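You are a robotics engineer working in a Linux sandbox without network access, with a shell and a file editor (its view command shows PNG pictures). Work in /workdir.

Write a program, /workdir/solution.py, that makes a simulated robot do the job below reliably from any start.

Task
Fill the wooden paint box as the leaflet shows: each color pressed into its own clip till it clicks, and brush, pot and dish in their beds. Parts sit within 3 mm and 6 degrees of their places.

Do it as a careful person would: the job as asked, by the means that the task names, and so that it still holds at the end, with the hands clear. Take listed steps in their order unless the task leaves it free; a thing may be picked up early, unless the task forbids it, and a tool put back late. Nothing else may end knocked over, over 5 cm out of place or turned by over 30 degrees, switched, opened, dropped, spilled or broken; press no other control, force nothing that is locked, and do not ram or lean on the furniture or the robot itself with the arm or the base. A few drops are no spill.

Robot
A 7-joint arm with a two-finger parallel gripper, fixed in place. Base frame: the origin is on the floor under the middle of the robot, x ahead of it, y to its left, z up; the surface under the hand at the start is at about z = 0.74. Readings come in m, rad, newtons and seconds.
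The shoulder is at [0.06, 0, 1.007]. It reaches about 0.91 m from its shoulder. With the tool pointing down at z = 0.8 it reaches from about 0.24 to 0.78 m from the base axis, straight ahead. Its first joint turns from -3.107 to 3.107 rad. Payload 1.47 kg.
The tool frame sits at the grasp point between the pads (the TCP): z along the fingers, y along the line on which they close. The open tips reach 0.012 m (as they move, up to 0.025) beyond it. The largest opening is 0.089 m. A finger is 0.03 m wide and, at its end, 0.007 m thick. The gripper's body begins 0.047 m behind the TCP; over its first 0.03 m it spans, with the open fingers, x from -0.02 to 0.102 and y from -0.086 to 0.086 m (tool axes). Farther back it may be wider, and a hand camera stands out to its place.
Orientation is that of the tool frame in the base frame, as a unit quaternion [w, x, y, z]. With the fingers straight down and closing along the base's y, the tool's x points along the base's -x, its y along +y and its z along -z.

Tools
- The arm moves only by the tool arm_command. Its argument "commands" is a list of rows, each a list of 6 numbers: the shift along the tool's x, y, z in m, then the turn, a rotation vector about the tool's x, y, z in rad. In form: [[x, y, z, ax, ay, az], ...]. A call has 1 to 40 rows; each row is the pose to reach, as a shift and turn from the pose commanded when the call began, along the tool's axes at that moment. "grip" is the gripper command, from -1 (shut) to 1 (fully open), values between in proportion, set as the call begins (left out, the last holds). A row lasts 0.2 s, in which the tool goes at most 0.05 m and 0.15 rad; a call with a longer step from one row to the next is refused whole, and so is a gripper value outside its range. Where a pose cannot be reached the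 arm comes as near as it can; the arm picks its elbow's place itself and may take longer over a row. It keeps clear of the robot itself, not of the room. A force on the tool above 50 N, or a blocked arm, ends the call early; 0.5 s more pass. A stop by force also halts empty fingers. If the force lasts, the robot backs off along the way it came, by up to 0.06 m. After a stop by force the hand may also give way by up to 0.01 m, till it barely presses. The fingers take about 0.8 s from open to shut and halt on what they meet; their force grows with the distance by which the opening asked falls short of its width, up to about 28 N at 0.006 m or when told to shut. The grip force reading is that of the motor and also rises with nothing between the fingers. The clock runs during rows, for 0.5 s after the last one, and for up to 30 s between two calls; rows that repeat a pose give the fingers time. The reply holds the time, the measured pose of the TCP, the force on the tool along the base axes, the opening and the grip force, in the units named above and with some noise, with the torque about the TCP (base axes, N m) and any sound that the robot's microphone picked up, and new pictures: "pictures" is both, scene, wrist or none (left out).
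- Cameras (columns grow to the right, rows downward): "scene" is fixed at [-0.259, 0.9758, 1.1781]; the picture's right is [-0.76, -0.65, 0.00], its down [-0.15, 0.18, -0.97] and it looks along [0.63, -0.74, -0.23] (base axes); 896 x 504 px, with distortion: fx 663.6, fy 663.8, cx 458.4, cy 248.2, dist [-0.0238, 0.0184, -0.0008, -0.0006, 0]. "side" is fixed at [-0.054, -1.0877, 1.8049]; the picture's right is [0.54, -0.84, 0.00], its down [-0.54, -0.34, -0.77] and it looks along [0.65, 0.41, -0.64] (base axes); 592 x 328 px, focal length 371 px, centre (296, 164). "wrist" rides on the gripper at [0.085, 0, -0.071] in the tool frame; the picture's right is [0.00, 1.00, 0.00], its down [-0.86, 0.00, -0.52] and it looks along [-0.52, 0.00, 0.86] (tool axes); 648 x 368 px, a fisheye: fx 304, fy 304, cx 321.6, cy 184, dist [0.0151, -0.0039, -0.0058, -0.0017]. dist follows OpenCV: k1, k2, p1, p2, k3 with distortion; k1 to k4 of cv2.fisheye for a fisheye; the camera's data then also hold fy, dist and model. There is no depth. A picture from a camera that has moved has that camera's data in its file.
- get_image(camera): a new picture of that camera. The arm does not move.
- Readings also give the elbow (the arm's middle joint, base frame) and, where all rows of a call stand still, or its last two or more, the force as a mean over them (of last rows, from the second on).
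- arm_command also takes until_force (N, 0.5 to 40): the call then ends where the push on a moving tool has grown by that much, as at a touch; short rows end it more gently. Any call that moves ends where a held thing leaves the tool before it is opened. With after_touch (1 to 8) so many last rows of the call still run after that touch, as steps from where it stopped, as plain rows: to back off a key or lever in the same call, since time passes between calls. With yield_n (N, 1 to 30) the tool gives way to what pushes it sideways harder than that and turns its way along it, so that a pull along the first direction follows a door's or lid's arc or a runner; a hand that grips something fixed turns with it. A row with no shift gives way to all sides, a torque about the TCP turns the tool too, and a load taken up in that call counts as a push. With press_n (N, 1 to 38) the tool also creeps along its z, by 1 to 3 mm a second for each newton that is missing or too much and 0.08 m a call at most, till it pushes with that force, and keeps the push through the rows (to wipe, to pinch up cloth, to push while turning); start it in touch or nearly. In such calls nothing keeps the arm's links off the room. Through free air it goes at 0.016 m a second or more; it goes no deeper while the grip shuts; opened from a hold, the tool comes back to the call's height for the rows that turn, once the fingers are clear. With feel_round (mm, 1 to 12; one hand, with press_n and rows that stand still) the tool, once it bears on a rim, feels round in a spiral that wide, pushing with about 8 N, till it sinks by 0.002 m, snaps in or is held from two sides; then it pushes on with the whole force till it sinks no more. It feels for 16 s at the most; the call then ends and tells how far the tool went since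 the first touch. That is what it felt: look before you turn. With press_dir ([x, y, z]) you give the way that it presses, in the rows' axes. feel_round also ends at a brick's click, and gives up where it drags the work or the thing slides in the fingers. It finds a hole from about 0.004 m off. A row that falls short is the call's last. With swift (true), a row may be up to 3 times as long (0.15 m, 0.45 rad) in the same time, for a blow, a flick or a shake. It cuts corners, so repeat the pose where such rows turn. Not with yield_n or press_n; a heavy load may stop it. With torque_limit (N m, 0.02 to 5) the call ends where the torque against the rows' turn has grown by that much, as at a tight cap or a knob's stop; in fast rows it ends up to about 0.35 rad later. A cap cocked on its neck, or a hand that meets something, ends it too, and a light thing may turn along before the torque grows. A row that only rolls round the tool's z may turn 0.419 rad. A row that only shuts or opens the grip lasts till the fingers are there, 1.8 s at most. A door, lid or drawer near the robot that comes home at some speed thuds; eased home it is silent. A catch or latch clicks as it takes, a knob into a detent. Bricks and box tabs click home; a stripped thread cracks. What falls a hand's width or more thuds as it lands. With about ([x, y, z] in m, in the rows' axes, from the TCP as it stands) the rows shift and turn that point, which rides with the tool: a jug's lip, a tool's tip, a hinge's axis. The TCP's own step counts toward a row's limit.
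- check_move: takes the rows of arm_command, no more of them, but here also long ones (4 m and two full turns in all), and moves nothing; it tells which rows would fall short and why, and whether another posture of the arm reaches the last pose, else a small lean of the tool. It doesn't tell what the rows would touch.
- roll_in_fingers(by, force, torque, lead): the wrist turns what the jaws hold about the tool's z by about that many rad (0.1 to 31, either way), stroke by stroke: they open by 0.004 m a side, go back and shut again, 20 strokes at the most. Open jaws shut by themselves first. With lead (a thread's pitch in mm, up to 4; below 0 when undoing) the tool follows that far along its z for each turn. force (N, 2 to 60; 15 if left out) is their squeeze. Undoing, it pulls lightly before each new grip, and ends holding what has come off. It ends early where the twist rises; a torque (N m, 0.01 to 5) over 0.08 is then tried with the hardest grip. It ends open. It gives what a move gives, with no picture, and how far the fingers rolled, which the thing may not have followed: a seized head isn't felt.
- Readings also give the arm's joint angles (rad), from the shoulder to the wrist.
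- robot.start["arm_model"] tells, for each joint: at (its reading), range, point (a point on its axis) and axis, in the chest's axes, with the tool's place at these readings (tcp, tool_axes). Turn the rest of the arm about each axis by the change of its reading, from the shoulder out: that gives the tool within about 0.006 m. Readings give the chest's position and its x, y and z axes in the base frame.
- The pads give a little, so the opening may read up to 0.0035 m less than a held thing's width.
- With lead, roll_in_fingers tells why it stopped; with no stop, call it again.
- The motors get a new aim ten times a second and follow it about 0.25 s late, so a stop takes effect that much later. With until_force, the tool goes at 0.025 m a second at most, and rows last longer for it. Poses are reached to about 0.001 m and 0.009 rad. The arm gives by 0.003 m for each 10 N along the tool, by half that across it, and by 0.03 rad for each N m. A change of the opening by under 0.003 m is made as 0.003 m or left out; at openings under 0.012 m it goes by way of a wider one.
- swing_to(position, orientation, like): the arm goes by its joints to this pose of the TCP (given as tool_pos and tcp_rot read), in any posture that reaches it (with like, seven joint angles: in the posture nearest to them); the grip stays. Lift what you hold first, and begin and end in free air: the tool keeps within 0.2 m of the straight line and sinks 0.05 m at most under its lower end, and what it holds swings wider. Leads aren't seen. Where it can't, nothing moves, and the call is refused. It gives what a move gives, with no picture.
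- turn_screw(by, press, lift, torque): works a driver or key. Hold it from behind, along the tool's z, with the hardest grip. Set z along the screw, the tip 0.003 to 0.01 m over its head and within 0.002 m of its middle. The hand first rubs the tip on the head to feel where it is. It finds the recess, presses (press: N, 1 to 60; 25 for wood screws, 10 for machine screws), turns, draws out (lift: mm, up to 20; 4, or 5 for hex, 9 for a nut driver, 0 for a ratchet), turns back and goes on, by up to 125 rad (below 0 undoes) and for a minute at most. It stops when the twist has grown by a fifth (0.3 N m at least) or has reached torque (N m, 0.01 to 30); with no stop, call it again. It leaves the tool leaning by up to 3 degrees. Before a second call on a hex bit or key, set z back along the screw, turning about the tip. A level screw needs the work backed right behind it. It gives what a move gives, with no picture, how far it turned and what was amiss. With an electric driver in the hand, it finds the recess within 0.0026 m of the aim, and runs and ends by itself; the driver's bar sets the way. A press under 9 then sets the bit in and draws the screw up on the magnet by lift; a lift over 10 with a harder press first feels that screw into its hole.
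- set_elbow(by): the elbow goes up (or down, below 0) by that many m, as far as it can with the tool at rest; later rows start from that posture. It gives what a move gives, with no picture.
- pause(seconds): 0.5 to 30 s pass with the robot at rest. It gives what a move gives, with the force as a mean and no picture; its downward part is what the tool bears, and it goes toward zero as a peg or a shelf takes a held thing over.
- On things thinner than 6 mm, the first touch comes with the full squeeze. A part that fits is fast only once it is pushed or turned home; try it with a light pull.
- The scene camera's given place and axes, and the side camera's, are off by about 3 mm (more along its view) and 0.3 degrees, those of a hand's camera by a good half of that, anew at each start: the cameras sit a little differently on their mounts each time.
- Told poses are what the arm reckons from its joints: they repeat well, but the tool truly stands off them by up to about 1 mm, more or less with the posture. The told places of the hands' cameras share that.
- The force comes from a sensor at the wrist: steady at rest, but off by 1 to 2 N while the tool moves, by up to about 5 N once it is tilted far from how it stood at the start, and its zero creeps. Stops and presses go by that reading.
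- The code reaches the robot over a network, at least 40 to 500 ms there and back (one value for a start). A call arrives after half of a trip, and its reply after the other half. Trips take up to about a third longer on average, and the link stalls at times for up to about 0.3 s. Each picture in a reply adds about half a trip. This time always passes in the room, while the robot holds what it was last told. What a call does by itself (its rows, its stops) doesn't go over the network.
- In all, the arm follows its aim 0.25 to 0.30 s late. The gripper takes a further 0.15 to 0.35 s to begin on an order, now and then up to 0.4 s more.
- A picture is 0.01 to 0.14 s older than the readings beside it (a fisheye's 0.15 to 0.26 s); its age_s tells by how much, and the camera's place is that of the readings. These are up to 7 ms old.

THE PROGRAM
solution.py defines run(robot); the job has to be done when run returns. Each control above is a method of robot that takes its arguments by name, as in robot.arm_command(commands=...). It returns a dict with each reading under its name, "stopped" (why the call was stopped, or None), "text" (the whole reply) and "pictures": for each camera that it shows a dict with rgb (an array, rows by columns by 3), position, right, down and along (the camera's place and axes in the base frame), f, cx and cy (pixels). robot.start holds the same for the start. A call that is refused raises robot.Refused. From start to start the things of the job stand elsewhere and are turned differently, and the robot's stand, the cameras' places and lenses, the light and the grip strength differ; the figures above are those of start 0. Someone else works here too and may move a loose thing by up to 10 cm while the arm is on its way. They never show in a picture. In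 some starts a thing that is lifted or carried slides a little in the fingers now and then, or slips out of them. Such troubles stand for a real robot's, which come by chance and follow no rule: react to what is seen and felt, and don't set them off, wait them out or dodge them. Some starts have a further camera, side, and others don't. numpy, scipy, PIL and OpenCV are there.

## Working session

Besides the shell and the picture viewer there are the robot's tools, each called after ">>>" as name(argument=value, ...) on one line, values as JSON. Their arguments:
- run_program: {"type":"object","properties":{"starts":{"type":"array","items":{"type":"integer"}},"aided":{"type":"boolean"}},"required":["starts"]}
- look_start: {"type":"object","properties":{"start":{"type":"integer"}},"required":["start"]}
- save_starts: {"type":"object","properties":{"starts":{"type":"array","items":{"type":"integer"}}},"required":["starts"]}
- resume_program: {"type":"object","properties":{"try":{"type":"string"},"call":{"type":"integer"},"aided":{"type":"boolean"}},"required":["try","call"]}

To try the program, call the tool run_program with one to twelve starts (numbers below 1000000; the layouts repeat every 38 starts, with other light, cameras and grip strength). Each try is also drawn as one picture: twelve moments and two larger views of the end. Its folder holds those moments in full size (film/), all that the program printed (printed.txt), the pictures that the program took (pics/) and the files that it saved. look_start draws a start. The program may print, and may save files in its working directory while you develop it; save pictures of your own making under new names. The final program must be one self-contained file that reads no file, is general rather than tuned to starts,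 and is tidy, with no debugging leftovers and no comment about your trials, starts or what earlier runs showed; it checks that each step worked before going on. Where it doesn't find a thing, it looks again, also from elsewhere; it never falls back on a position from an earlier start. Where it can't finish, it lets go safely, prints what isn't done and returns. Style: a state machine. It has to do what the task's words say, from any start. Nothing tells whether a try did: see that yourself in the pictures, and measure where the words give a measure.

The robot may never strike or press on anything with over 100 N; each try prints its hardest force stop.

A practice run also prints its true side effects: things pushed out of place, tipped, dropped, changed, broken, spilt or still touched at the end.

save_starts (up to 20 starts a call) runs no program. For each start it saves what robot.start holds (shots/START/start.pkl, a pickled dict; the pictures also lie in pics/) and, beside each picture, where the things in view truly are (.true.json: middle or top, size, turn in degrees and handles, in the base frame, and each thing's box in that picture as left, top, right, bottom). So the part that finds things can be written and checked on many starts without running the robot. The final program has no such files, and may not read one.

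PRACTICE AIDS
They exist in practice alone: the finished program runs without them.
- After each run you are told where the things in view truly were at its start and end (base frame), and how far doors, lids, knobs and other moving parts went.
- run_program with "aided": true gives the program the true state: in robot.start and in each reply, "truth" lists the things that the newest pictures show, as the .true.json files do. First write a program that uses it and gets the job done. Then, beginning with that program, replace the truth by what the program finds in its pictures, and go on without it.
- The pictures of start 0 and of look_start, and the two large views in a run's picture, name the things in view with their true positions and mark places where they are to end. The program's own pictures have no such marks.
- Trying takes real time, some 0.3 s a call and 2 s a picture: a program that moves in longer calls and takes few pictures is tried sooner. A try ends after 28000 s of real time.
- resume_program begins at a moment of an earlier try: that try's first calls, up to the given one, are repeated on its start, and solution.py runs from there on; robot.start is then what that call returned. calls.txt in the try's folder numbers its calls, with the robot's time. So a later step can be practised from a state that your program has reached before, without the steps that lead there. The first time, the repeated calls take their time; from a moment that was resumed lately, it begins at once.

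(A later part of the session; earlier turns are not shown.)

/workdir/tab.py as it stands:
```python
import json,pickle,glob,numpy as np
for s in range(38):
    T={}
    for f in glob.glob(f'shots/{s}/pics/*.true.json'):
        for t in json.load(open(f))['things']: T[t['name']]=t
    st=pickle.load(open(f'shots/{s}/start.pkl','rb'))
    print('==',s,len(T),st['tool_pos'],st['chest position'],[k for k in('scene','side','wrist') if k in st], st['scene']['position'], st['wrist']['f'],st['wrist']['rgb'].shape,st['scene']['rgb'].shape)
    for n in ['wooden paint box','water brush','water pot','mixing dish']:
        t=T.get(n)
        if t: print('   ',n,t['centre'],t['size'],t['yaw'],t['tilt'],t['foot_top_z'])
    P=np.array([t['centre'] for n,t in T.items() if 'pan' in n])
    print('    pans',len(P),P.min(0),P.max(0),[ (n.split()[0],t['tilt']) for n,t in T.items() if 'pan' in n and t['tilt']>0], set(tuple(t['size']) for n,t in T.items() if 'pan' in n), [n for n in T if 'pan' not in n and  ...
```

View /workdir/v/a.png

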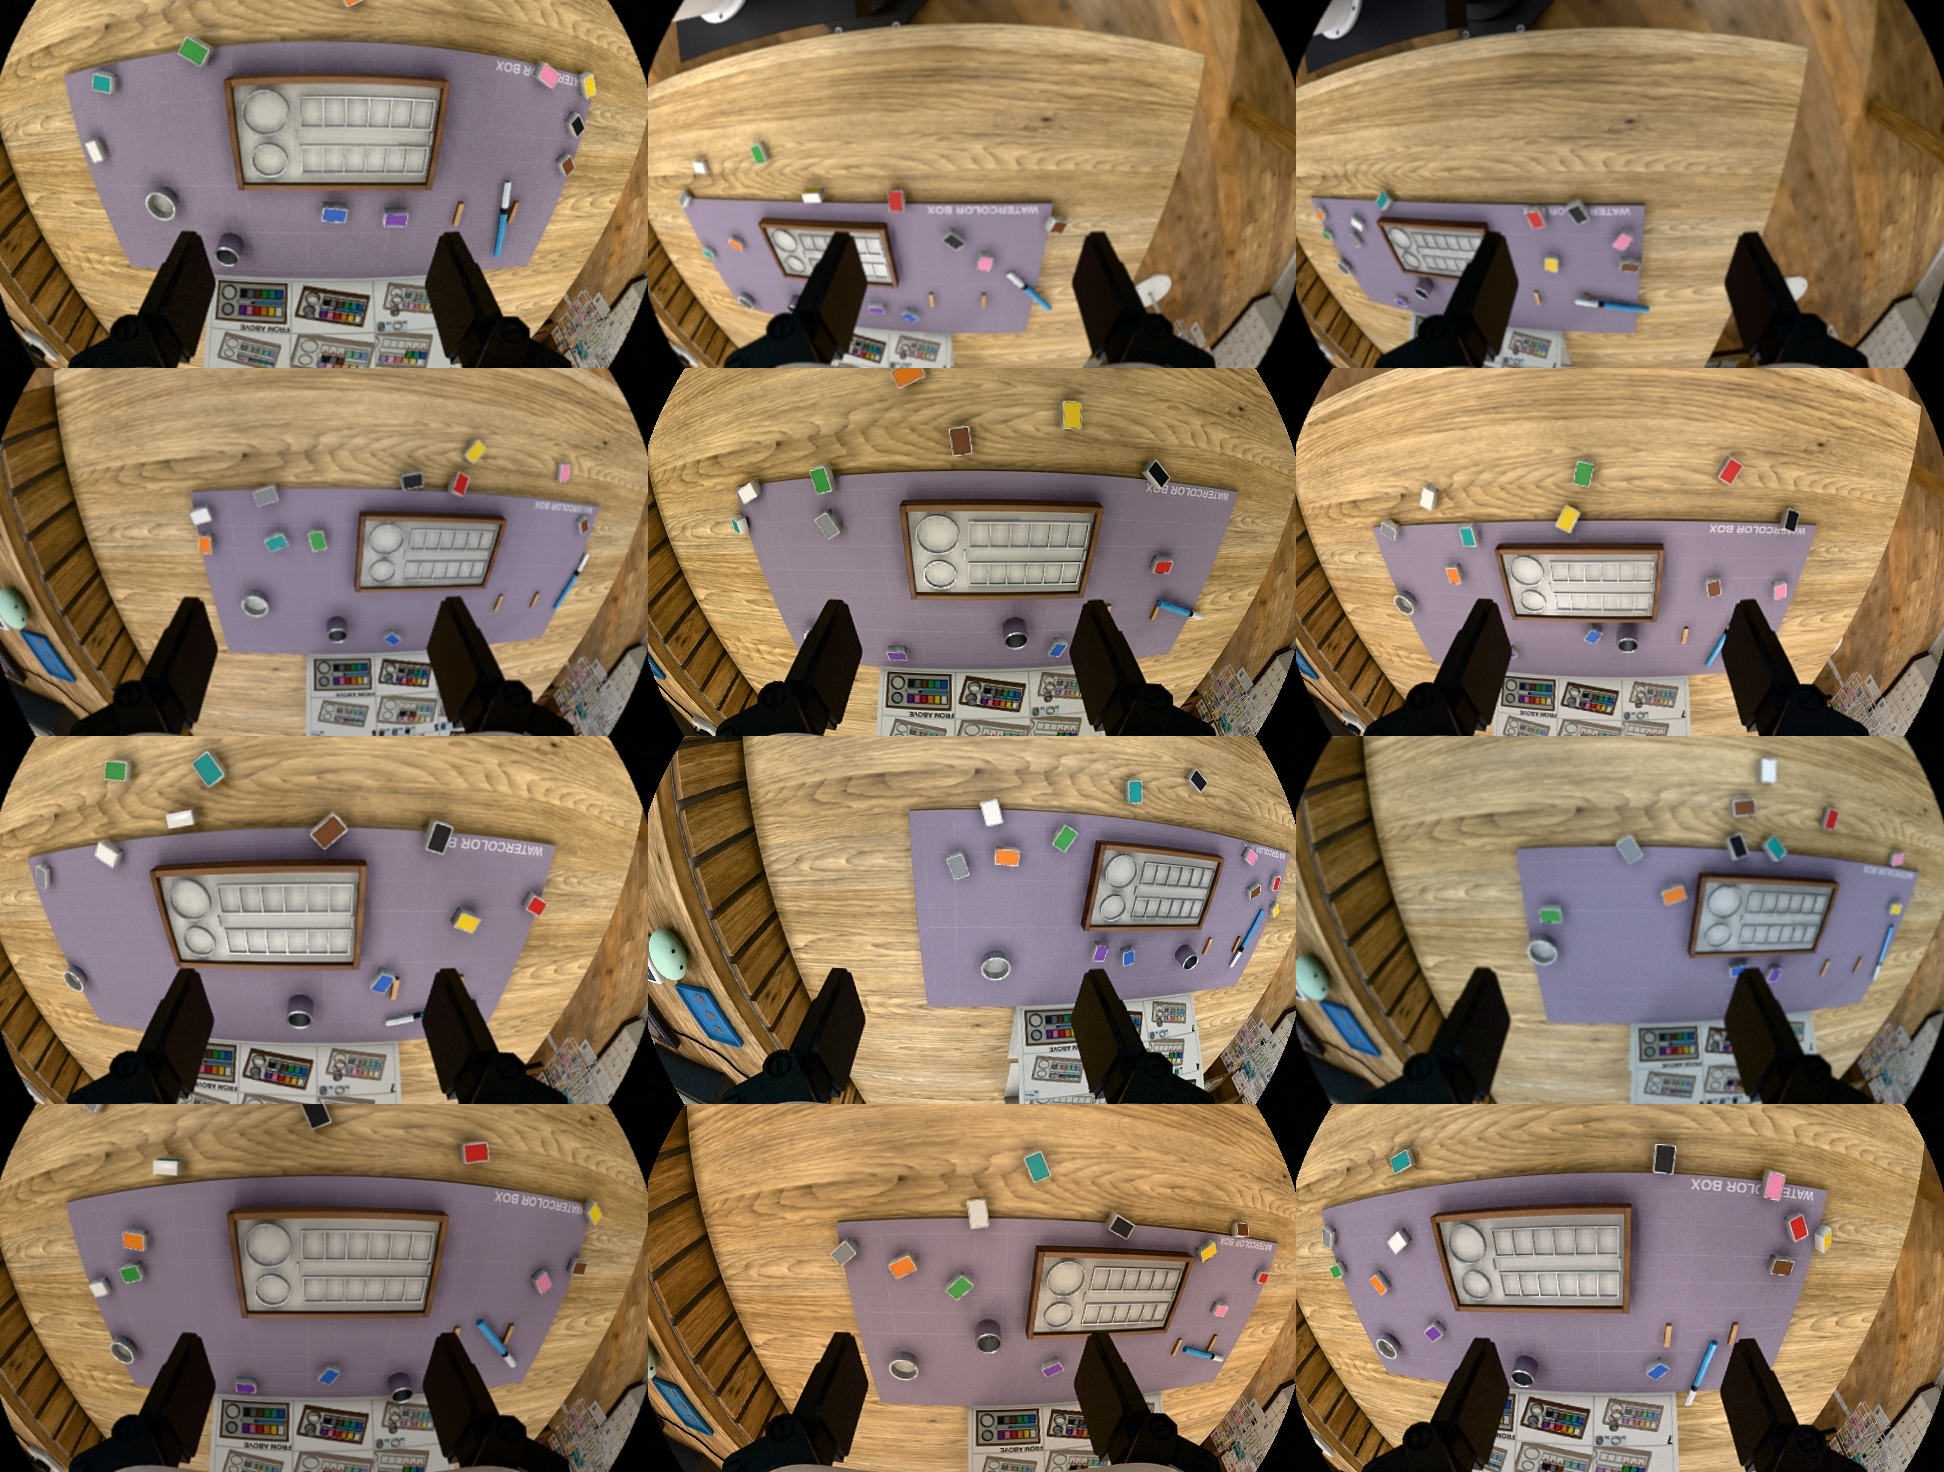

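View /workdir/v/b.png

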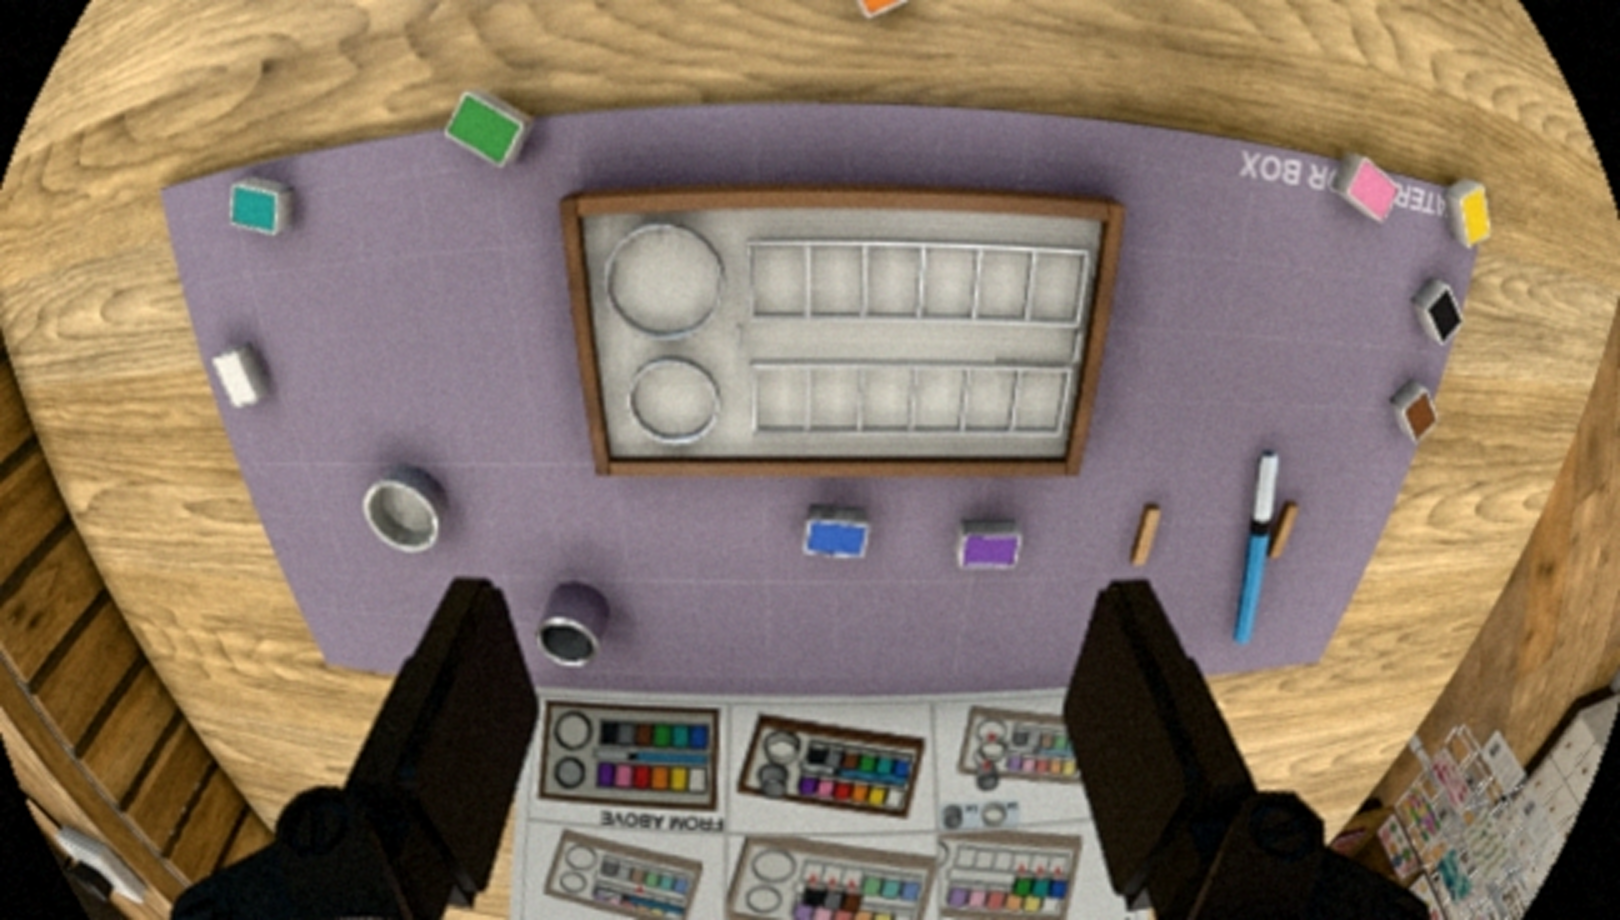

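```bash
cd /workdir; sed -i "s/st=pickle.load(open(f'shots\/{s}\/start.pkl','rb'))/st=pickle.load(open(f'shots\/{s}\/start.pkl','rb')); st.update(st['pictures'])/" tab.py; python3 tab.py
```

```text
== 0 16 [0.4894, 0.0325, 1.0135] [0.0001, -0.0001, 1.007] ['scene', 'side', 'wrist'] [-0.259   0.9758  1.1781] 304.0 (368, 648, 3) (504, 896, 3)
    wooden paint box [0.535, 0.05, 0.759] [0.246, 0.14, 0.02] -90.0 0 [0.749, 0.769]
    water brush [0.672, 0.315, 0.755] [0.152, 0.012, 0.012] -166.0 90 [0.749, 0.761]
    water pot [0.71, -0.105, 0.766] [0.038, 0.038, 0.034] 35.0 0 [0.749, 0.783]
    mixing dish [0.633, -0.196, 0.759] [0.048, 0.048, 0.02] -48.0 0 [0.749, 0.769]
    pans 12 [ 0.322 -0.29   0.748] [0.655 0.403 0.757] [] {(0.022, 0.032, 0.016)} []
== 1 15 [0.2608, 0.3536, 1.0433] [-0.0001, -0.0001, 1.0071] ['scene', 'side', 'wrist'] [-0.4293 -1.465   1.4692] 304.0 (368, 648, 3) (504, 896, 3)
    water brush [0.632, 0.469, 0.755] [0.152, 0.012, 0.012] -141.0 0 [0.749, 0.761]
    water pot [0.701, -0.034, 0.766] [0.038, 0.038, 0.034] 48.0 0 [0.749, 0.783]
    mixing dish [0.736, -0.216, 0.759] [0.048, 0.048, 0.02] -74.0 0 [0.749, 0.769]
    pans 12 [ 0.338 -0.249  0.748] [0.705 0.49  0.757] [('yellow', 90), ('red', 24), ('brown', 21), ('grey', 29)] {(0.022, 0.032, 0.016)} []
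== 2 15 [0.2539, 0.4393, 1.0478] [-0.0002, 0.0002, 1.0071] ['scene', 'side', 'wrist'] [-0.2603 -1.5395  1.6299] 304.0 (368, 648, 3) (504, 896, 3)
    water brush [0.666, 0.43, 0.759] [0.152, 0.012, 0.012] -108.0 5 [0.747, 0.771]
    water pot [0.649, 0.015, 0.766] [0.038, 0.038, 0.034] -114.0 0 [0.749, 0.783]
    mixing dish [0.637, -0.271, 0.759] [0.048, 0.048, 0.02] -20.0 0 [0.749, 0.769]
    pans 12 [ 0.423 -0.264  0.755] [0.749 0.46  0.757] [('teal', 26)] {(0.022, 0.032, 0.016)} []
== 3 16 [0.3689, -0.0287, 1.0929] [0.0002, -0.0001, 1.007] ['scene', 'side', 'wrist'] [0.1133 0.8195 1.3409] 304.0 (368, 648, 3) (504, 896, 3)
    wooden paint box [0.535, 0.15, 0.759] [0.246, 0.14, 0.02] -90.0 0 [0.749, 0.769]
    water brush [0.611, 0.526, 0.755] [0.152, 0.012, 0.012] 169.0 0 [0.749, 0.761]
    water pot [0.695, 0.0, 0.766] [0.038, 0.038, 0.034] 144.0 0 [0.749, 0.783]
    mixing dish [0.638, -0.146, 0.759] [0.048, 0.048, 0.02] -45.0 0 [0.749, 0.769]
    pans 12 [ 0.362 -0.215  0.748] [0.73  0.481 0.757] [('red', 21)] {(0.022, 0.032, 0.016)} []
== 4 16 [0.4192, 0.1577, 1.0195] [0.0, 0.0, 1.0072] ['scene', 'side', 'wrist'] [0.1345 0.8579 1.4287] 304.0 (368, 648, 3) (504, 896, 3)
    wooden paint box [0.535, 0.2, 0.759] [0.246, 0.14, 0.02] -90.0 0 [0.749, 0.769]
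    water brush [0.658, 0.542, 0.758] [0.152, 0.012, 0.012] 68.0 5 [0.746, 0.77]
    water pot [0.675, 0.229, 0.766] [0.038, 0.038, 0.034] -122.0 0 [0.749, 0.783]
    mixing dish [0.706, -0.107, 0.759] [0.048, 0.048, 0.02] 40.0 0 [0.749, 0.769]
    pans 12 [ 0.278 -0.186  0.748] [0.737 0.449 0.757] [('teal', 31), ('black', 22)] {(0.022, 0.032, 0.016)} []
== 5 16 [0.3847, 0.2071, 1.0603] [-0.0, -0.0, 1.0068] ['scene', 'side', 'wrist'] [-0.0523  1.0518  1.5593] 304.0 (368, 648, 3) (504, 896, 3)
    wooden paint box [0.585, 0.15, 0.759] [0.246, 0.14, 0.02] -90.0 0 [0.749, 0.769]
    water brush [0.721, 0.407, 0.755] [0.152, 0.012, 0.012] 168.0 135 [0.746, 0.763]
    water pot [0.697, 0.225, 0.766] [0.038, 0.038, 0.034] -125.0 0 [0.749, 0.783]
    mixing dish [0.64, -0.207, 0.759] [0.048, 0.048, 0.02] 163.0 0 [0.749, 0.769]
    pans 12 [ 0.402 -0.174  0.748] [0.757 0.486 0.757] [('yellow', 26), ('black', 23)] {(0.022, 0.032, 0.016)} []
== 6 16 [0.4382, 0.1725, 0.9903] [0.0002, -0.0, 1.0069] ['scene', 'side', 'wrist'] [0.1331 0.8827 1.179 ] 304.0 (368, 648, 3) (504, 896, 3)
    wooden paint box [0.535, 0.1, 0.759] [0.246, 0.14, 0.02] -90.0 0 [0.749, 0.769]
    water brush [0.712, 0.351, 0.755] [0.152, 0.012, 0.012] -77.0 0 [0.749, 0.761]
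    water pot [0.686, 0.144, 0.766] [0.038, 0.038, 0.034] 144.0 0 [0.749, 0.783]
    mixing dish [0.657, -0.264, 0.759] [0.048, 0.048, 0.02] 48.0 0 [0.749, 0.769]
    pans 12 [ 0.266 -0.234  0.748] [0.725 0.462 0.757] [('orange', 90)] {(0.022, 0.032, 0.016)} []
== 7 16 [0.4434, -0.1997, 1.0708] [0.0001, 0.0001, 1.007] ['scene', 'side', 'wrist'] [-0.1881  1.008   1.4558] 304.0 (368, 648, 3) (504, 896, 3)
    wooden paint box [0.535, 0.1, 0.759] [0.246, 0.14, 0.02] -90.0 0 [0.749, 0.769]
    water brush [0.641, 0.411, 0.755] [0.152, 0.012, 0.012] -11.0 0 [0.749, 0.761]
    water pot [0.669, 0.218, 0.766] [0.038, 0.038, 0.034] -95.0 0 [0.749, 0.783]
    mixing dish [0.678, -0.157, 0.759] [0.048, 0.048, 0.02] 83.0 0 [0.749, 0.769]
    pans 12 [ 0.352 -0.215  0.748] [0.665 0.474 0.757] [] {(0.022, 0.032, 0.016)} []
== 8 16 [0.3901, -0.1384, 1.0743] [-0.0, 0.0, 1.0069] ['scene', 'side', 'wrist'] [0.2316 0.8523 1.3104] 304.0 (368, 648, 3) (504, 896, 3)
    wooden paint box [0.535, 0.1, 0.759] [0.246, 0.14, 0.02] -90.0 0 [0.749, 0.769]
    water brush [0.629, 0.453, 0.755] [0.152, 0.012, 0.012] 12.0 0 [0.749, 0.761]
    water pot [0.723, 0.107, 0.766] [0.038, 0.038, 0.034] 101.0 0 [0.749, 0.783]
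    mixing dish [0.595, -0.257, 0.759] [0.048, 0.048, 0.02] 41.0 0 [0.749, 0.769]
    pans 12 [ 0.312 -0.236  0.748] [0.655 0.416 0.757] [('teal', 23), ('black', 25)] {(0.022, 0.032, 0.016)} []
== 9 16 [0.4574, -0.0722, 1.006] [0.0001, 0.0, 1.0072] ['scene', 'side', 'wrist'] [0.1033 0.6759 1.1804] 304.0 (368, 648, 3) (504, 896, 3)
    wooden paint box [0.535, -0.05, 0.759] [0.246, 0.14, 0.02] -90.0 0 [0.749, 0.769]
    water brush [0.677, 0.219, 0.755] [0.152, 0.012, 0.012] 47.0 0 [0.749, 0.761]
    water pot [0.747, 0.057, 0.766] [0.038, 0.038, 0.034] -34.0 0 [0.749, 0.783]
    mixing dish [0.685, -0.402, 0.759] [0.048, 0.048, 0.02] -167.0 0 [0.749, 0.769]
    pans 12 [ 0.303 -0.398  0.748] [0.75  0.324 0.757] [('teal', 90)] {(0.022, 0.032, 0.016)} []
== 10 16 [0.4503, -0.1066, 1.0282] [0.0001, -0.0002, 1.007] ['scene', 'side', 'wrist'] [-0.2327  0.9033  1.5698] 304.0 (368, 648, 3) (504, 896, 3)
    wooden paint box [0.585, 0.1, 0.759] [0.246, 0.14, 0.02] -90.0 0 [0.749, 0.769]
    water brush [0.735, 0.376, 0.755] [0.152, 0.012, 0.012] 72.0 0 [0.749, 0.761]
    water pot [0.65, -0.08, 0.766] [0.038, 0.038, 0.034] -13.0 0 [0.749, 0.783]
    mixing dish [0.721, -0.213, 0.759] [0.048, 0.048, 0.02] 51.0 0 [0.749, 0.769]
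    pans 12 [ 0.414 -0.27   0.748] [0.75  0.443 0.757] [('white', 27), ('brown', 28)] {(0.022, 0.032, 0.016)} []
== 11 16 [0.4589, 0.1568, 1.0172] [-0.0002, 0.0001, 1.007] ['scene', 'side', 'wrist'] [0.0595 0.7532 1.3068] 304.0 (368, 648, 3) (504, 896, 3)
    wooden paint box [0.535, 0.05, 0.759] [0.246, 0.14, 0.02] -90.0 0 [0.749, 0.769]
    water brush [0.744, 0.293, 0.755] [0.152, 0.012, 0.012] -7.0 0 [0.749, 0.761]
    water pot [0.721, 0.011, 0.766] [0.038, 0.038, 0.034] 121.0 0 [0.749, 0.783]
    mixing dish [0.697, -0.264, 0.759] [0.048, 0.048, 0.02] 172.0 0 [0.749, 0.769]
    pans 12 [ 0.39  -0.319  0.748] [0.719 0.436 0.757] [('yellow', 29)] {(0.022, 0.032, 0.016)} []
== 12 16 [0.4822, -0.0232, 1.0035] [0.0001, -0.0, 1.0069] ['scene', 'side', 'wrist'] [-0.2542  1.2516  1.2357] 304.0 (368, 648, 3) (504, 896, 3)
    wooden paint box [0.535, 0.25, 0.759] [0.246, 0.14, 0.02] -90.0 0 [0.749, 0.769]
    water brush [0.66, 0.556, 0.755] [0.152, 0.012, 0.012] -158.0 0 [0.749, 0.761]
    water pot [0.741, 0.076, 0.766] [0.038, 0.038, 0.034] -166.0 0 [0.749, 0.783]
    mixing dish [0.66, -0.095, 0.759] [0.048, 0.048, 0.02] 109.0 0 [0.749, 0.769]
    pans 12 [ 0.303 -0.084  0.748] [0.69  0.62  0.757] [('teal', 30), ('grey', 22), ('black', 21)] {(0.022, 0.032, 0.016)} []
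== 13 16 [0.4206, -0.193, 1.0087] [0.0001, -0.0001, 1.007] ['scene', 'side', 'wrist'] [-0.0116  0.5999  1.4664] 304.0 (368, 648, 3) (504, 896, 3)
    wooden paint box [0.535, 0.05, 0.759] [0.246, 0.14, 0.02] -90.0 0 [0.749, 0.769]
    water brush [0.691, 0.372, 0.755] [0.152, 0.012, 0.012] 155.0 0 [0.749, 0.761]
    water pot [0.646, 0.021, 0.766] [0.038, 0.038, 0.034] 149.0 0 [0.749, 0.783]
    mixing dish [0.686, -0.212, 0.759] [0.048, 0.048, 0.02] 170.0 0 [0.749, 0.769]
    pans 12 [ 0.275 -0.306  0.748] [0.734 0.376 0.757] [('yellow', 21)] {(0.022, 0.032, 0.016)} []
== 14 16 [0.433, 0.3124, 1.0108] [-0.0001, 0.0001, 1.007] ['scene', 'side', 'wrist'] [-0.1593  0.9959  1.3008] 304.0 (368, 648, 3) (504, 896, 3)
    wooden paint box [0.535, 0.05, 0.759] [0.246, 0.14, 0.02] -90.0 0 [0.749, 0.769]
    water brush [0.734, 0.305, 0.755] [0.152, 0.012, 0.012] -5.0 0 [0.749, 0.761]
    water pot [0.737, 0.084, 0.766] [0.038, 0.038, 0.034] 105.0 0 [0.749, 0.783]
    mixing dish [0.649, -0.313, 0.759] [0.048, 0.048, 0.02] 63.0 0 [0.749, 0.769]
    pans 12 [ 0.333 -0.248  0.748] [0.751 0.396 0.757] [] {(0.022, 0.032, 0.016)} []
== 15 16 [0.4495, -0.288, 1.0451] [-0.0, -0.0001, 1.007] ['scene', 'side', 'wrist'] [0.0663 1.0788 1.5046] 304.0 (368, 648, 3) (504, 896, 3)
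    water brush [0.681, 0.308, 0.755] [0.152, 0.012, 0.012] -172.0 0 [0.749, 0.761]
    water pot [0.718, 0.113, 0.766] [0.038, 0.038, 0.034] -63.0 0 [0.749, 0.783]
    mixing dish [0.642, -0.307, 0.759] [0.048, 0.048, 0.02] 106.0 0 [0.749, 0.769]
    pans 12 [ 0.344 -0.309  0.748] [0.719 0.451 0.757] [('brown', 90)] {(0.022, 0.032, 0.016)} ['squishy toy']
== 16 16 [0.4643, 0.2631, 1.0039] [0.0, 0.0001, 1.0068] ['scene', 'side', 'wrist'] [-0.3665 -1.6238  1.494 ] 304.0 (368, 648, 3) (504, 896, 3)
    wooden paint box [0.585, 0.0, 0.759] [0.246, 0.14, 0.02] -90.0 0 [0.749, 0.769]
    water brush [0.76, 0.244, 0.755] [0.152, 0.012, 0.012] -173.0 0 [0.749, 0.761]
    water pot [0.605, -0.184, 0.766] [0.038, 0.038, 0.034] -87.0 0 [0.749, 0.783]
    mixing dish [0.639, -0.384, 0.758] [0.048, 0.048, 0.02] -125.0 23 [0.736, 0.78]
    pans 12 [ 0.398 -0.376  0.748] [0.788 0.351 0.757] [('white', 20)] {(0.022, 0.032, 0.016)} []
== 17 16 [0.4774, -0.029, 1.0375] [0.0, 0.0001, 1.0069] ['scene', 'side', 'wrist'] [0.0686 0.854  1.223 ] 304.0 (368, 648, 3) (504, 896, 3)
    wooden paint box [0.585, 0.15, 0.759] [0.246, 0.14, 0.02] -90.0 0 [0.749, 0.769]
    water brush [0.788, 0.406, 0.755] [0.152, 0.012, 0.012] -110.0 0 [0.749, 0.761]
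    water pot [0.716, 0.173, 0.766] [0.038, 0.038, 0.034] 36.0 0 [0.749, 0.783]
    mixing dish [0.783, -0.158, 0.759] [0.048, 0.048, 0.02] -45.0 0 [0.749, 0.769]
    pans 12 [ 0.384 -0.178  0.748] [0.781 0.506 0.757] [('white', 28)] {(0.022, 0.032, 0.016)} []
== 18 16 [0.3496, 0.4023, 0.9931] [0.0, -0.0001, 1.0069] ['scene', 'side', 'wrist'] [-0.2416 -1.4205  1.607 ] 304.0 (368, 648, 3) (504, 896, 3)
    wooden paint box [0.535, 0.2, 0.759] [0.246, 0.14, 0.02] -90.0 0 [0.749, 0.769]
    water brush [0.681, 0.422, 0.755] [0.152, 0.012, 0.012] 23.0 0 [0.749, 0.761]
    water pot [0.669, -0.009, 0.766] [0.038, 0.038, 0.034] 156.0 0 [0.749, 0.783]
    mixing dish [0.637, -0.102, 0.759] [0.048, 0.048, 0.02] -157.0 0 [0.749, 0.769]
    pans 12 [ 0.368 -0.19   0.748] [0.722 0.574 0.757] [('white', 22), ('yellow', 22), ('green', 17)] {(0.022, 0.032, 0.016)} []
== 19 16 [0.4317, 0.3144, 1.0097] [-0.0, 0.0002, 1.0073] ['scene', 'side', 'wrist'] [-0.3793 -1.5469  1.5503] 304.0 (368, 648, 3) (504, 896, 3)
    wooden paint box [0.585, 0.05, 0.759] [0.246, 0.14, 0.02] -90.0 0 [0.749, 0.769]
    water brush [0.731, 0.358, 0.755] [0.152, 0.012, 0.012] 4.0 0 [0.749, 0.761]
    water pot [0.68, -0.111, 0.766] [0.038, 0.038, 0.034] -163.0 0 [0.749, 0.783]
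    mixing dish [0.706, -0.311, 0.759] [0.048, 0.048, 0.02] -103.0 0 [0.749, 0.769]
    pans 12 [ 0.358 -0.308  0.748] [0.78  0.439 0.757] [('orange', 17), ('red', 21)] {(0.022, 0.032, 0.016)} []
== 20 16 [0.2881, 0.3382, 1.0451] [-0.0, 0.0, 1.0071] ['scene', 'side', 'wrist'] [-0.4311  1.2198  1.7465] 304.0 (368, 648, 3) (504, 896, 3)
    wooden paint box [0.535, 0.15, 0.759] [0.246, 0.14, 0.02] -90.0 0 [0.749, 0.769]
    water brush [0.694, 0.375, 0.755] [0.152, 0.012, 0.012] 78.0 0 [0.749, 0.761]
    water pot [0.738, -0.037, 0.766] [0.038, 0.038, 0.034] -50.0 0 [0.749, 0.783]
    mixing dish [0.678, -0.204, 0.759] [0.048, 0.048, 0.02] 34.0 0 [0.749, 0.769]
    pans 12 [ 0.322 -0.213  0.748] [0.697 0.503 0.757] [] {(0.022, 0.032, 0.016)} []
== 21 16 [0.3936, 0.3607, 1.0425] [0.0001, -0.0001, 1.007] ['scene', 'side', 'wrist'] [-0.3817  0.8112  1.3717] 304.0 (368, 648, 3) (504, 896, 3)
    wooden paint box [0.585, 0.1, 0.759] [0.246, 0.14, 0.02] -90.0 0 [0.749, 0.769]
    water brush [0.694, 0.359, 0.763] [0.152, 0.012, 0.012] 85.0 0 [0.757, 0.769]
    water pot [0.789, -0.037, 0.766] [0.038, 0.038, 0.034] -144.0 0 [0.749, 0.783]
    mixing dish [0.787, -0.141, 0.759] [0.048, 0.048, 0.02] 45.0 0 [0.749, 0.769]
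    pans 12 [ 0.377 -0.29   0.748] [0.768 0.41  0.757] [('white', 21), ('brown', 27)] {(0.022, 0.032, 0.016)} []
== 22 16 [0.4469, -0.1207, 1.0353] [-0.0001, -0.0, 1.007] ['scene', 'side', 'wrist'] [0.0185 1.1663 1.5627] 304.0 (368, 648, 3) (504, 896, 3)
    wooden paint box [0.585, 0.15, 0.759] [0.246, 0.14, 0.02] -90.0 0 [0.749, 0.769]
    water brush [0.741, 0.454, 0.755] [0.152, 0.012, 0.012] -4.0 0 [0.749, 0.761]
    water pot [0.677, -0.064, 0.766] [0.038, 0.038, 0.034] 116.0 0 [0.749, 0.783]
    mixing dish [0.764, -0.103, 0.759] [0.048, 0.048, 0.02] 134.0 0 [0.749, 0.769]
    pans 12 [ 0.393 -0.236  0.748] [0.788 0.434 0.757] [('orange', 21), ('green', 28), ('brown', 24)] {(0.022, 0.032, 0.016)} []
== 23 16 [0.4005, 0.2059, 1.0794] [-0.0, 0.0002, 1.007] ['scene', 'side', 'wrist'] [-1.000e-04  8.872e-01  1.297e+00] 304.0 (368, 648, 3) (504, 896, 3)
    wooden paint box [0.535, 0.2, 0.759] [0.246, 0.14, 0.02] -90.0 0 [0.749, 0.769]
    water brush [0.605, 0.421, 0.755] [0.152, 0.012, 0.012] -78.0 0 [0.749, 0.761]
    water pot [0.75, 0.105, 0.766] [0.038, 0.038, 0.034] 117.0 0 [0.749, 0.783]
    mixing dish [0.669, -0.127, 0.759] [0.048, 0.048, 0.02] -25.0 0 [0.749, 0.769]
    pans 12 [ 0.286 -0.185  0.748] [0.663 0.585 0.757] [('pink', 29), ('teal', 29)] {(0.022, 0.032, 0.016)} []
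== 24 16 [0.441, -0.0196, 1.0861] [-0.0, 0.0001, 1.0069] ['scene', 'side', 'wrist'] [0.2905 0.8413 1.3111] 304.0 (368, 648, 3) (504, 896, 3)
    wooden paint box [0.535, 0.05, 0.759] [0.246, 0.14, 0.02] -90.0 0 [0.749, 0.769]
    water brush [0.693, 0.301, 0.76] [0.152, 0.012, 0.012] -45.0 6 [0.749, 0.772]
    water pot [0.707, 0.19, 0.766] [0.038, 0.038, 0.034] -62.0 0 [0.749, 0.783]
    mixing dish [0.592, -0.322, 0.759] [0.048, 0.048, 0.02] 163.0 0 [0.749, 0.769]
    pans 12 [ 0.377 -0.274  0.748] [0.706 0.414 0.757] [('black', 30)] {(0.022, 0.032, 0.016)} []
== 25 16 [0.4663, -0.0429, 1.0761] [0.0001, 0.0001, 1.007] ['scene', 'side', 'wrist'] [0.4268 1.0839 1.252 ] 304.0 (368, 648, 3) (504, 896, 3)
    wooden paint box [0.585, 0.25, 0.759] [0.246, 0.14, 0.02] -90.0 0 [0.749, 0.769]
    water brush [0.741, 0.502, 0.755] [0.152, 0.012, 0.012] 44.0 0 [0.749, 0.761]
    water pot [0.665, 0.034, 0.766] [0.038, 0.038, 0.034] 32.0 0 [0.749, 0.783]
    mixing dish [0.738, -0.065, 0.759] [0.048, 0.048, 0.02] -132.0 0 [0.749, 0.769]
    pans 12 [ 0.366 -0.022  0.748] [0.799 0.615 0.757] [] {(0.022, 0.032, 0.016)} []
== 26 16 [0.4001, -0.0069, 1.0822] [0.0001, 0.0, 1.0069] ['scene', 'side', 'wrist'] [-0.2092  0.8719  1.5788] 304.0 (368, 648, 3) (504, 896, 3)
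    wooden paint box [0.535, 0.05, 0.759] [0.246, 0.14, 0.02] -90.0 0 [0.749, 0.769]
    water brush [0.746, 0.308, 0.755] [0.152, 0.012, 0.012] -78.0 0 [0.749, 0.761]
    water pot [0.734, 0.151, 0.766] [0.038, 0.038, 0.034] -163.0 0 [0.749, 0.783]
    mixing dish [0.691, -0.221, 0.759] [0.048, 0.048, 0.02] 77.0 0 [0.749, 0.769]
    pans 12 [ 0.288 -0.327  0.748] [0.73  0.392 0.757] [('pink', 21), ('brown', 18), ('black', 28)] {(0.022, 0.032, 0.016)} []
== 27 16 [0.3773, 0.1056, 1.0968] [0.0001, -0.0001, 1.0069] ['scene', 'side', 'wrist'] [-0.2479 -1.6884  1.5585] 304.0 (368, 648, 3) (504, 896, 3)
    wooden paint box [0.535, 0.05, 0.759] [0.246, 0.14, 0.02] -90.0 0 [0.749, 0.769]
    water brush [0.667, 0.372, 0.755] [0.152, 0.012, 0.012] 124.0 135 [0.746, 0.763]
    water pot [0.725, -0.028, 0.766] [0.038, 0.038, 0.034] -62.0 0 [0.749, 0.783]
    mixing dish [0.714, -0.292, 0.759] [0.048, 0.048, 0.02] 94.0 0 [0.749, 0.769]
    pans 12 [ 0.397 -0.291  0.748] [0.746 0.411 0.757] [('yellow', 22), ('brown', 20)] {(0.022, 0.032, 0.016)} []
== 28 16 [0.4479, 0.1166, 0.9975] [-0.0001, 0.0001, 1.0072] ['scene', 'side', 'wrist'] [0.2382 1.2278 1.2636] 304.0 (368, 648, 3) (504, 896, 3)
    wooden paint box [0.535, 0.05, 0.759] [0.246, 0.14, 0.02] -90.0 0 [0.749, 0.769]
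    water brush [0.666, 0.331, 0.763] [0.152, 0.012, 0.012] 66.0 0 [0.757, 0.769]
    water pot [0.715, -0.108, 0.766] [0.038, 0.038, 0.034] -36.0 0 [0.749, 0.783]
    mixing dish [0.646, -0.245, 0.759] [0.048, 0.048, 0.02] 86.0 0 [0.749, 0.769]
    pans 12 [ 0.356 -0.304  0.748] [0.683 0.391 0.757] [('white', 29), ('red', 20)] {(0.022, 0.032, 0.016)} []
== 29 16 [0.4145, 0.2055, 1.0598] [0.0001, 0.0001, 1.007] ['scene', 'side', 'wrist'] [0.1291 0.9775 1.2542] 304.0 (368, 648, 3) (504, 896, 3)
    wooden paint box [0.535, 0.25, 0.759] [0.246, 0.14, 0.02] -90.0 0 [0.749, 0.769]
    water brush [0.693, 0.535, 0.755] [0.152, 0.012, 0.012] 132.0 45 [0.746, 0.763]
    water pot [0.724, 0.079, 0.766] [0.038, 0.038, 0.034] -167.0 0 [0.749, 0.783]
    mixing dish [0.685, 0.002, 0.759] [0.048, 0.048, 0.02] 40.0 0 [0.749, 0.769]
    pans 12 [ 0.318 -0.088  0.748] [0.69  0.607 0.757] [('green', 24)] {(0.022, 0.032, 0.016)} []
== 30 16 [0.4588, 0.2738, 1.0297] [0.0002, 0.0001, 1.0069] ['scene', 'side', 'wrist'] [-0.2574  1.3737  1.734 ] 304.0 (368, 648, 3) (504, 896, 3)
    wooden paint box [0.535, 0.2, 0.759] [0.246, 0.14, 0.02] -90.0 0 [0.749, 0.769]
    water brush [0.724, 0.482, 0.755] [0.152, 0.012, 0.012] 150.0 0 [0.749, 0.761]
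    water pot [0.739, 0.32, 0.766] [0.038, 0.038, 0.034] -169.0 0 [0.749, 0.783]
    mixing dish [0.729, -0.058, 0.759] [0.048, 0.048, 0.02] -124.0 0 [0.749, 0.769]
    pans 12 [ 0.318 -0.135  0.748] [0.663 0.521 0.757] [('red', 24), ('teal', 20)] {(0.022, 0.032, 0.016)} []
== 31 15 [0.4039, 0.3388, 1.0802] [-0.0001, -0.0001, 1.0071] ['scene', 'side', 'wrist'] [0.0463 0.6876 1.194 ] 304.0 (368, 648, 3) (504, 896, 3)
    water brush [0.595, 0.412, 0.755] [0.152, 0.012, 0.012] -165.0 0 [0.749, 0.761]
    water pot [0.734, 0.182, 0.766] [0.038, 0.038, 0.034] -65.0 0 [0.749, 0.783]
    mixing dish [0.72, -0.236, 0.759] [0.048, 0.048, 0.02] 69.0 0 [0.749, 0.769]
    pans 12 [ 0.324 -0.321  0.748] [0.733 0.381 0.757] [('grey', 22), ('black', 24)] {(0.022, 0.032, 0.016)} []
== 32 16 [0.4408, -0.302, 1.0028] [0.0, -0.0001, 1.0069] ['scene', 'side', 'wrist'] [0.0992 1.2604 1.3094] 304.0 (368, 648, 3) (504, 896, 3)
    wooden paint box [0.535, -0.25, 0.759] [0.246, 0.14, 0.02] -90.0 0 [0.749, 0.769]
    water brush [0.699, -0.001, 0.755] [0.152, 0.012, 0.012] -68.0 0 [0.749, 0.761]
    water pot [0.665, -0.267, 0.766] [0.038, 0.038, 0.034] 46.0 0 [0.749, 0.783]
    mixing dish [0.7, -0.493, 0.759] [0.048, 0.048, 0.02] 134.0 0 [0.749, 0.769]
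    pans 12 [ 0.333 -0.64   0.748] [0.726 0.097 0.757] [('orange', 22), ('black', 25)] {(0.022, 0.032, 0.016)} []
== 33 15 [0.205, 0.3947, 1.0807] [0.0001, -0.0001, 1.0071] ['scene', 'side', 'wrist'] [0.0206 0.8316 1.4226] 304.0 (368, 648, 3) (504, 896, 3)
    water brush [0.678, 0.482, 0.763] [0.152, 0.012, 0.012] -8.0 6 [0.749, 0.777]
    water pot [0.676, -0.004, 0.766] [0.038, 0.038, 0.034] -81.0 0 [0.749, 0.783]
    mixing dish [0.668, -0.131, 0.759] [0.048, 0.048, 0.02] 111.0 0 [0.749, 0.769]
    pans 12 [ 0.316 -0.127  0.748] [0.684 0.586 0.757] [('teal', 23), ('brown', 27)] {(0.022, 0.032, 0.016)} []
== 34 16 [0.4567, 0.0748, 1.004] [0.0, 0.0, 1.0069] ['scene', 'side', 'wrist'] [-0.0237  1.654   1.5181] 304.0 (368, 648, 3) (504, 896, 3)
    wooden paint box [0.585, 0.15, 0.759] [0.246, 0.14, 0.02] -90.0 0 [0.749, 0.769]
    water brush [0.763, 0.429, 0.76] [0.152, 0.012, 0.012] 176.0 4 [0.749, 0.772]
    water pot [0.761, 0.075, 0.766] [0.038, 0.038, 0.034] -58.0 0 [0.749, 0.783]
    mixing dish [0.703, -0.218, 0.759] [0.048, 0.048, 0.02] 53.0 0 [0.749, 0.769]
    pans 12 [ 0.396 -0.185  0.748] [0.786 0.551 0.757] [('orange', 90), ('red', 90)] {(0.022, 0.032, 0.016)} []
== 35 16 [0.3793, 0.098, 1.071] [-0.0002, 0.0, 1.0072] ['scene', 'side', 'wrist'] [0.2398 1.278  1.4412] 304.0 (368, 648, 3) (504, 896, 3)
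    wooden paint box [0.535, 0.2, 0.759] [0.246, 0.14, 0.02] -90.0 0 [0.749, 0.769]
    water brush [0.6, 0.565, 0.755] [0.152, 0.012, 0.012] -18.0 0 [0.749, 0.761]
    water pot [0.643, 0.289, 0.766] [0.038, 0.038, 0.034] -77.0 0 [0.749, 0.783]
    mixing dish [0.636, -0.096, 0.759] [0.048, 0.048, 0.02] -14.0 0 [0.749, 0.769]
    pans 12 [ 0.307 -0.112  0.748] [0.748 0.491 0.757] [('pink', 36), ('black', 21)] {(0.022, 0.032, 0.016)} []
== 36 16 [0.3451, 0.1127, 1.037] [-0.0, -0.0001, 1.007] ['scene', 'side', 'wrist'] [0.0766 0.7567 1.2283] 304.0 (368, 648, 3) (504, 896, 3)
    wooden paint box [0.635, 0.1, 0.759] [0.246, 0.14, 0.02] -90.0 0 [0.749, 0.769]
    water brush [0.732, 0.44, 0.755] [0.152, 0.012, 0.012] -171.0 0 [0.749, 0.761]
    water pot [0.773, -0.016, 0.766] [0.038, 0.038, 0.034] -25.0 0 [0.749, 0.783]
    mixing dish [0.734, -0.147, 0.759] [0.048, 0.048, 0.02] 106.0 0 [0.749, 0.769]
    pans 12 [ 0.473 -0.258  0.748] [0.791 0.496 0.757] [('yellow', 23), ('pink', 30), ('grey', 24)] {(0.022, 0.032, 0.016)} []
== 37 16 [0.5058, 0.003, 1.0423] [-0.0, 0.0001, 1.007] ['scene', 'side', 'wrist'] [0.1666 0.8742 1.3443] 304.0 (368, 648, 3) (504, 896, 3)
    wooden paint box [0.535, 0.2, 0.759] [0.246, 0.14, 0.02] -90.0 0 [0.749, 0.769]
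    water brush [0.691, 0.473, 0.755] [0.152, 0.012, 0.012] -70.0 0 [0.749, 0.761]
    water pot [0.673, 0.278, 0.766] [0.038, 0.038, 0.034] 144.0 0 [0.749, 0.783]
    mixing dish [0.635, -0.02, 0.759] [0.048, 0.048, 0.02] -64.0 0 [0.749, 0.769]
    pans 12 [ 0.359 -0.205  0.748] [0.723 0.555 0.757] [('teal', 90), ('green', 23)] {(0.022, 0.032, 0.016)} []
```

```bash
cd /workdir; cat > base.py <<'E'
import numpy as np, cv2, pickle, time
from scipy.spatial.transform import Rotation as Rot
def q2R(q): return Rot.from_quat([q[1],q[2],q[3],q[0]]).as_matrix()
def R2q(R):
    q=Rot.from_matrix(R).as_quat(); return [float(q[3]),float(q[0]),float(q[1]),float(q[2])]
DOWN=np.array([[-1.,0,0],[0,1,0],[0,0,-1]])
def Rz(a): return Rot.from_euler('z',a).as_matrix()
def Ry(a): return Rot.from_euler('y',a).as_matrix()
def Rx(a): return Rot.from_euler('x',a).as_matrix()
class Arm:
    def __init__(s,robot):
        s.r=robot; s.last=robot.start
        s.p=np.array(robot.start['tool_pos']); s.R=q2R(robot.start['tcp_rot'])
    def rows(s,p,R,step=0.045,rstep=0.14):
        d=s.R.T@(np.array(p)-s.p); w=Rot.from_matrix(s.R.T@R).as_rotvec()
        n=int(max(1,np.ceil(np.linalg.norm(d)/step),np.ceil(np.linalg.norm(w)/rstep)))
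        return [list(map(float,np.r_[d,w]*k/n)) for k in range(1,n+1)]
    def go(s,p,R,step=0.045,hold=0,**kw):
        rows=s.rows(p,R,step)
        rows+= [rows[-1]]*hold
        o=s.r.arm_command(commands=rows,**kw)
        s.last=o
        if o['stopped']:
            s.p=np.array(o['tool_pos']); s.R=q2R(o['tcp_rot'])
        else:
            s.p=np.array(p,float); s.R=R
        e=np.array(o['tool_pos'])-np.array(p); er=Rot.from_matrix(q2R(o['tcp_rot'])@R.T).as_rotvec()
        print('go',np.round(p,4),'err mm',np.round(e*1000,1),'deg',np.round(np.degrees(er),2),'F',o['contact_force'],'gap',o['finger_gap'],o['grasp_force'],'t',o['time_s'],o['stopped'])
        return o
E
cat base.py > solution.py; cat >> solution.py <<'E'
def run(robot):
    a=Arm(robot)
    print(robot.start.keys())
    print(robot.start['truth'])
    T={t['name']:t for t in robot.start['truth']}
    b=np.array(T['wooden paint box']['centre'])
    L=[]
    def look(p,R):
        o=a.go(p,R,hold=2,pictures='wrist'); L.append(o)
        return o
    o=look([b[0]+0.15,b[1],0.93],Ry(-0.5)@DOWN)
    print(o['text'],o.keys(),o['truth'])
    look([b[0]+0.2,b[1],0.90],Ry(-0.45)@DOWN)
    look([b[0]+0.2,b[1]-0.07,0.86],Ry(-0.35)@DOWN)
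    look([b[0]+0.2,b[1]+0.07,0.86],Ry(-0.35)@DOWN)
    look([b[0]+0.05,b[1],0.90],DOWN)
    look([b[0]+0.02,b[1],0.83],DOWN)
    look([b[0]+0.02,b[1]+0.06,0.80],DOWN)
    look([b[0]+0.02,b[1]-0.06,0.80],DOWN)
    look([b[0],b[1]-0.02,0.80],Rz(np.pi/2)@DOWN)
    look([b[0],b[1]+0.09,0.80],Rz(np.pi/2)@DOWN)
    a.go([b[0],b[1],0.95],DOWN,pictures='both')
    pickle.dump(L,open('looks.pkl','wb'))
E
```

```text
(no output)
```

>>> run_program(starts=[0], aided=true)

```text
start 0: the program ran to its end; ended at 24 s after 11 calls; force stops 0; side effects: none; picture: runs/004_start0/film.png
truly, at the start (base frame, m): water pot middle [0.71, -0.105, 0.766], turned 35.0 degrees; mixing dish middle [0.633, -0.196, 0.759], turned -48.0 degrees; water brush middle [0.672, 0.315, 0.755], turned -166.0 degrees; white paint pan middle [0.545, -0.29, 0.757], turned 100.0 degrees; yellow paint pan middle [0.44, 0.402, 0.757], turned -57.0 degrees; orange paint pan middle [0.373, 0.061, 0.748], turned -62.0 degrees; red paint pan middle [0.322, 0.236, 0.748], turned 49.0 degrees; pink paint pan middle [0.44, 0.316, 0.757], turned -21.0 degrees; purple paint pan middle [0.655, 0.133, 0.757], turned 179.0 degrees; blue paint pan middle [0.646, 0.049, 0.757], turned 173.0 degrees; teal paint pan middle [0.451, -0.243, 0.757], turned 161.0 degrees; green paint pan middle [0.431, -0.106, 0.757], turned -35.0 degrees; brown paint pan middle [0.566, 0.403, 0.757], turned -43.0 degrees; grey paint pan middle [0.35, -0.124, 0.748], turned 166.0 degrees; black paint pan middle [0.501, 0.396, 0.757], turned 140.0 degrees; wooden paint box middle [0.535, 0.05, 0.759], turned -90.0 degrees
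truly, at the end (base frame, m): water pot middle [0.71, -0.105, 0.766], turned 35.0 degrees; mixing dish middle [0.633, -0.196, 0.759], turned -48.0 degrees; water brush middle [0.672, 0.315, 0.755], turned -166.0 degrees; white paint pan middle [0.545, -0.29, 0.757], turned 100.0 degrees; yellow paint pan middle [0.44, 0.402, 0.757], turned -57.0 degrees; orange paint pan middle [0.373, 0.061, 0.748], turned -62.0 degrees; red paint pan middle [0.322, 0.236, 0.748], turned 49.0 degrees; pink paint pan middle [0.44, 0.316, 0.757], turned -21.0 degrees; purple paint pan middle [0.655, 0.133, 0.757], turned 179.0 degrees; blue paint pan middle [0.646, 0.049, 0.757], turned 173.0 degrees; teal paint pan middle [0.451, -0.243, 0.757], turned 161.0 degrees; green paint pan middle [0.431, -0.106, 0.757], turned -35.0 degrees; brown paint pan middle [0.566, 0.403, 0.757], turned -43.0 degrees; grey paint pan middle [0.35, -0.124, 0.748], turned 166.0 degrees; black paint pan middle [0.501, 0.396, 0.757], turned 140.0 degrees; wooden paint box middle [0.535, 0.05, 0.759], turned -90.0 degrees
: 'pink paint pan', 'centre': [0.44, 0.316, 0.757], 'size': [0.022, 0.032, 0.016], 'yaw': -21.0, 'tilt': 0, 'foot_top_z': [0.749, 0.765]}, {'name': 'purple paint pan', 'centre': [0.655, 0.133, 0.757], 'size': [0.022, 0.032, 0.016], 'yaw': 179.0, 'tilt': 0, 'foot_top_z': [0.749, 0.765]}, {'name': 'blue paint pan', 'centre': [0.646, 0.049, 0.757], 'size': [0.022, 0.032, 0.016], 'yaw': 173.0, 'tilt': 0, 'foot_top_z': [0.749, 0.765]}, {'name': 'teal paint pan', 'centre': [0.451, -0.243, 0.757], 'size': [0.022, 0.032, 0.016], 'yaw': 161.0, 'tilt': 0, 'foot_top_z': [0.749, 0.765]}, {'name': 'green paint pan', 'centre': [0.431, -0.106, 0.757], 'size': [0.022, 0.032, 0.016], 'yaw': -35.0, 'tilt':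 0, 'foot_top_z': [0.749, 0.765]}, {'name': 'brown paint pan', 'centre': [0.566, 0.403, 0.757], 'size': [0.022, 0.032, 0.016], 'yaw': -43.0, 'tilt': 0, 'foot_top_z': [0.749, 0.765]}, {'name': 'grey paint pan', 'centre': [0.35, -0.124, 0.748], 'size': [0.022, 0.032, 0.016], 'yaw': 166.0, 'tilt': 0, 'foot_top_z': [0.74, 0.756]}, {'name': 'black paint pan', 'centre': [0.501, 0.396, 0.757], 'size': [0.022, 0.032, 0.016], 'yaw': 140.0, 'tilt': 0, 'foot_top_z': [0.749, 0.765]}, {'name': 'watercolor box board', 'centre': [0.61, 0.05, 0.748], 'size': [0.76, 0.36, 0.017], 'yaw': -90.0, 'tilt': 0, 'foot_top_z': [0.74, 0.757]}]
go [0.735 0.05  0.9  ] err mm [ 0.2 -0.1 -0.4] deg [0.   0.13 0.  ] F [0.1, 0.1, 0.1] gap 0.0889 0.0 t 4.0 None
go [ 0.735 -0.02   0.86 ] err mm [0.3 0.2 0.5] deg [-0.13  0.02  0.09] F [0.6, 0.1, 0.2] gap 0.0889 0.0 t 5.8 None
go [0.735 0.12  0.86 ] err mm [-0.  -0.1 -0.2] deg [-0.25  0.13  0.07] F [-0.1, 0.2, 0.0] gap 0.0889 0.1 t 8.0 None
go [0.585 0.05  0.9  ] err mm [-0.   0.2 -0.2] deg [-0.11 -0.23  0.  ] F [0.2, 0.0, 0.0] gap 0.0889 0.0 t 10.2 None
go [0.555 0.05  0.83 ] err mm [-0.9  0.2  0.3] deg [-0.11  0.    0.  ] F [0.3, 0.0, 0.1] gap 0.0889 0.1 t 12.0 None
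go [0.555 0.11  0.8  ] err mm [-0.3 -0.1 -0.2] deg [-0.11  0.    0.  ] F [0.2, 0.2, 0.0] gap 0.0889 0.1 t 13.8 None
go [ 0.555 -0.01   0.8  ] err mm [ 0.4 -0.4 -0.3] deg [-0.11  0.    0.  ] F [0.3, 0.2, 0.2] gap 0.0889 0.1 t 15.8 None
go [0.535 0.03  0.8  ] err mm [ 10.1 -20.8   0.2] deg [  0.17  -0.17 -45.33] F [0.1, 0.0, -0.1] gap 0.0889 0.0 t 18.2 None
go [0.535 0.14  0.8  ] err mm [ 88.9 -53.4   0. ] deg [ -0.08  -0.08 -45.48] F [0.0, 0.0, 0.0] gap 0.0889 0.0 t 20.2 None
go [0.535 0.05  0.95 ] err mm [ 24.3 -26.4   0.4] deg [  0.    -0.35 -45.54] F [0.4, -0.2, 0.0] gap 0.0889 0.1 t 23.6 None
```

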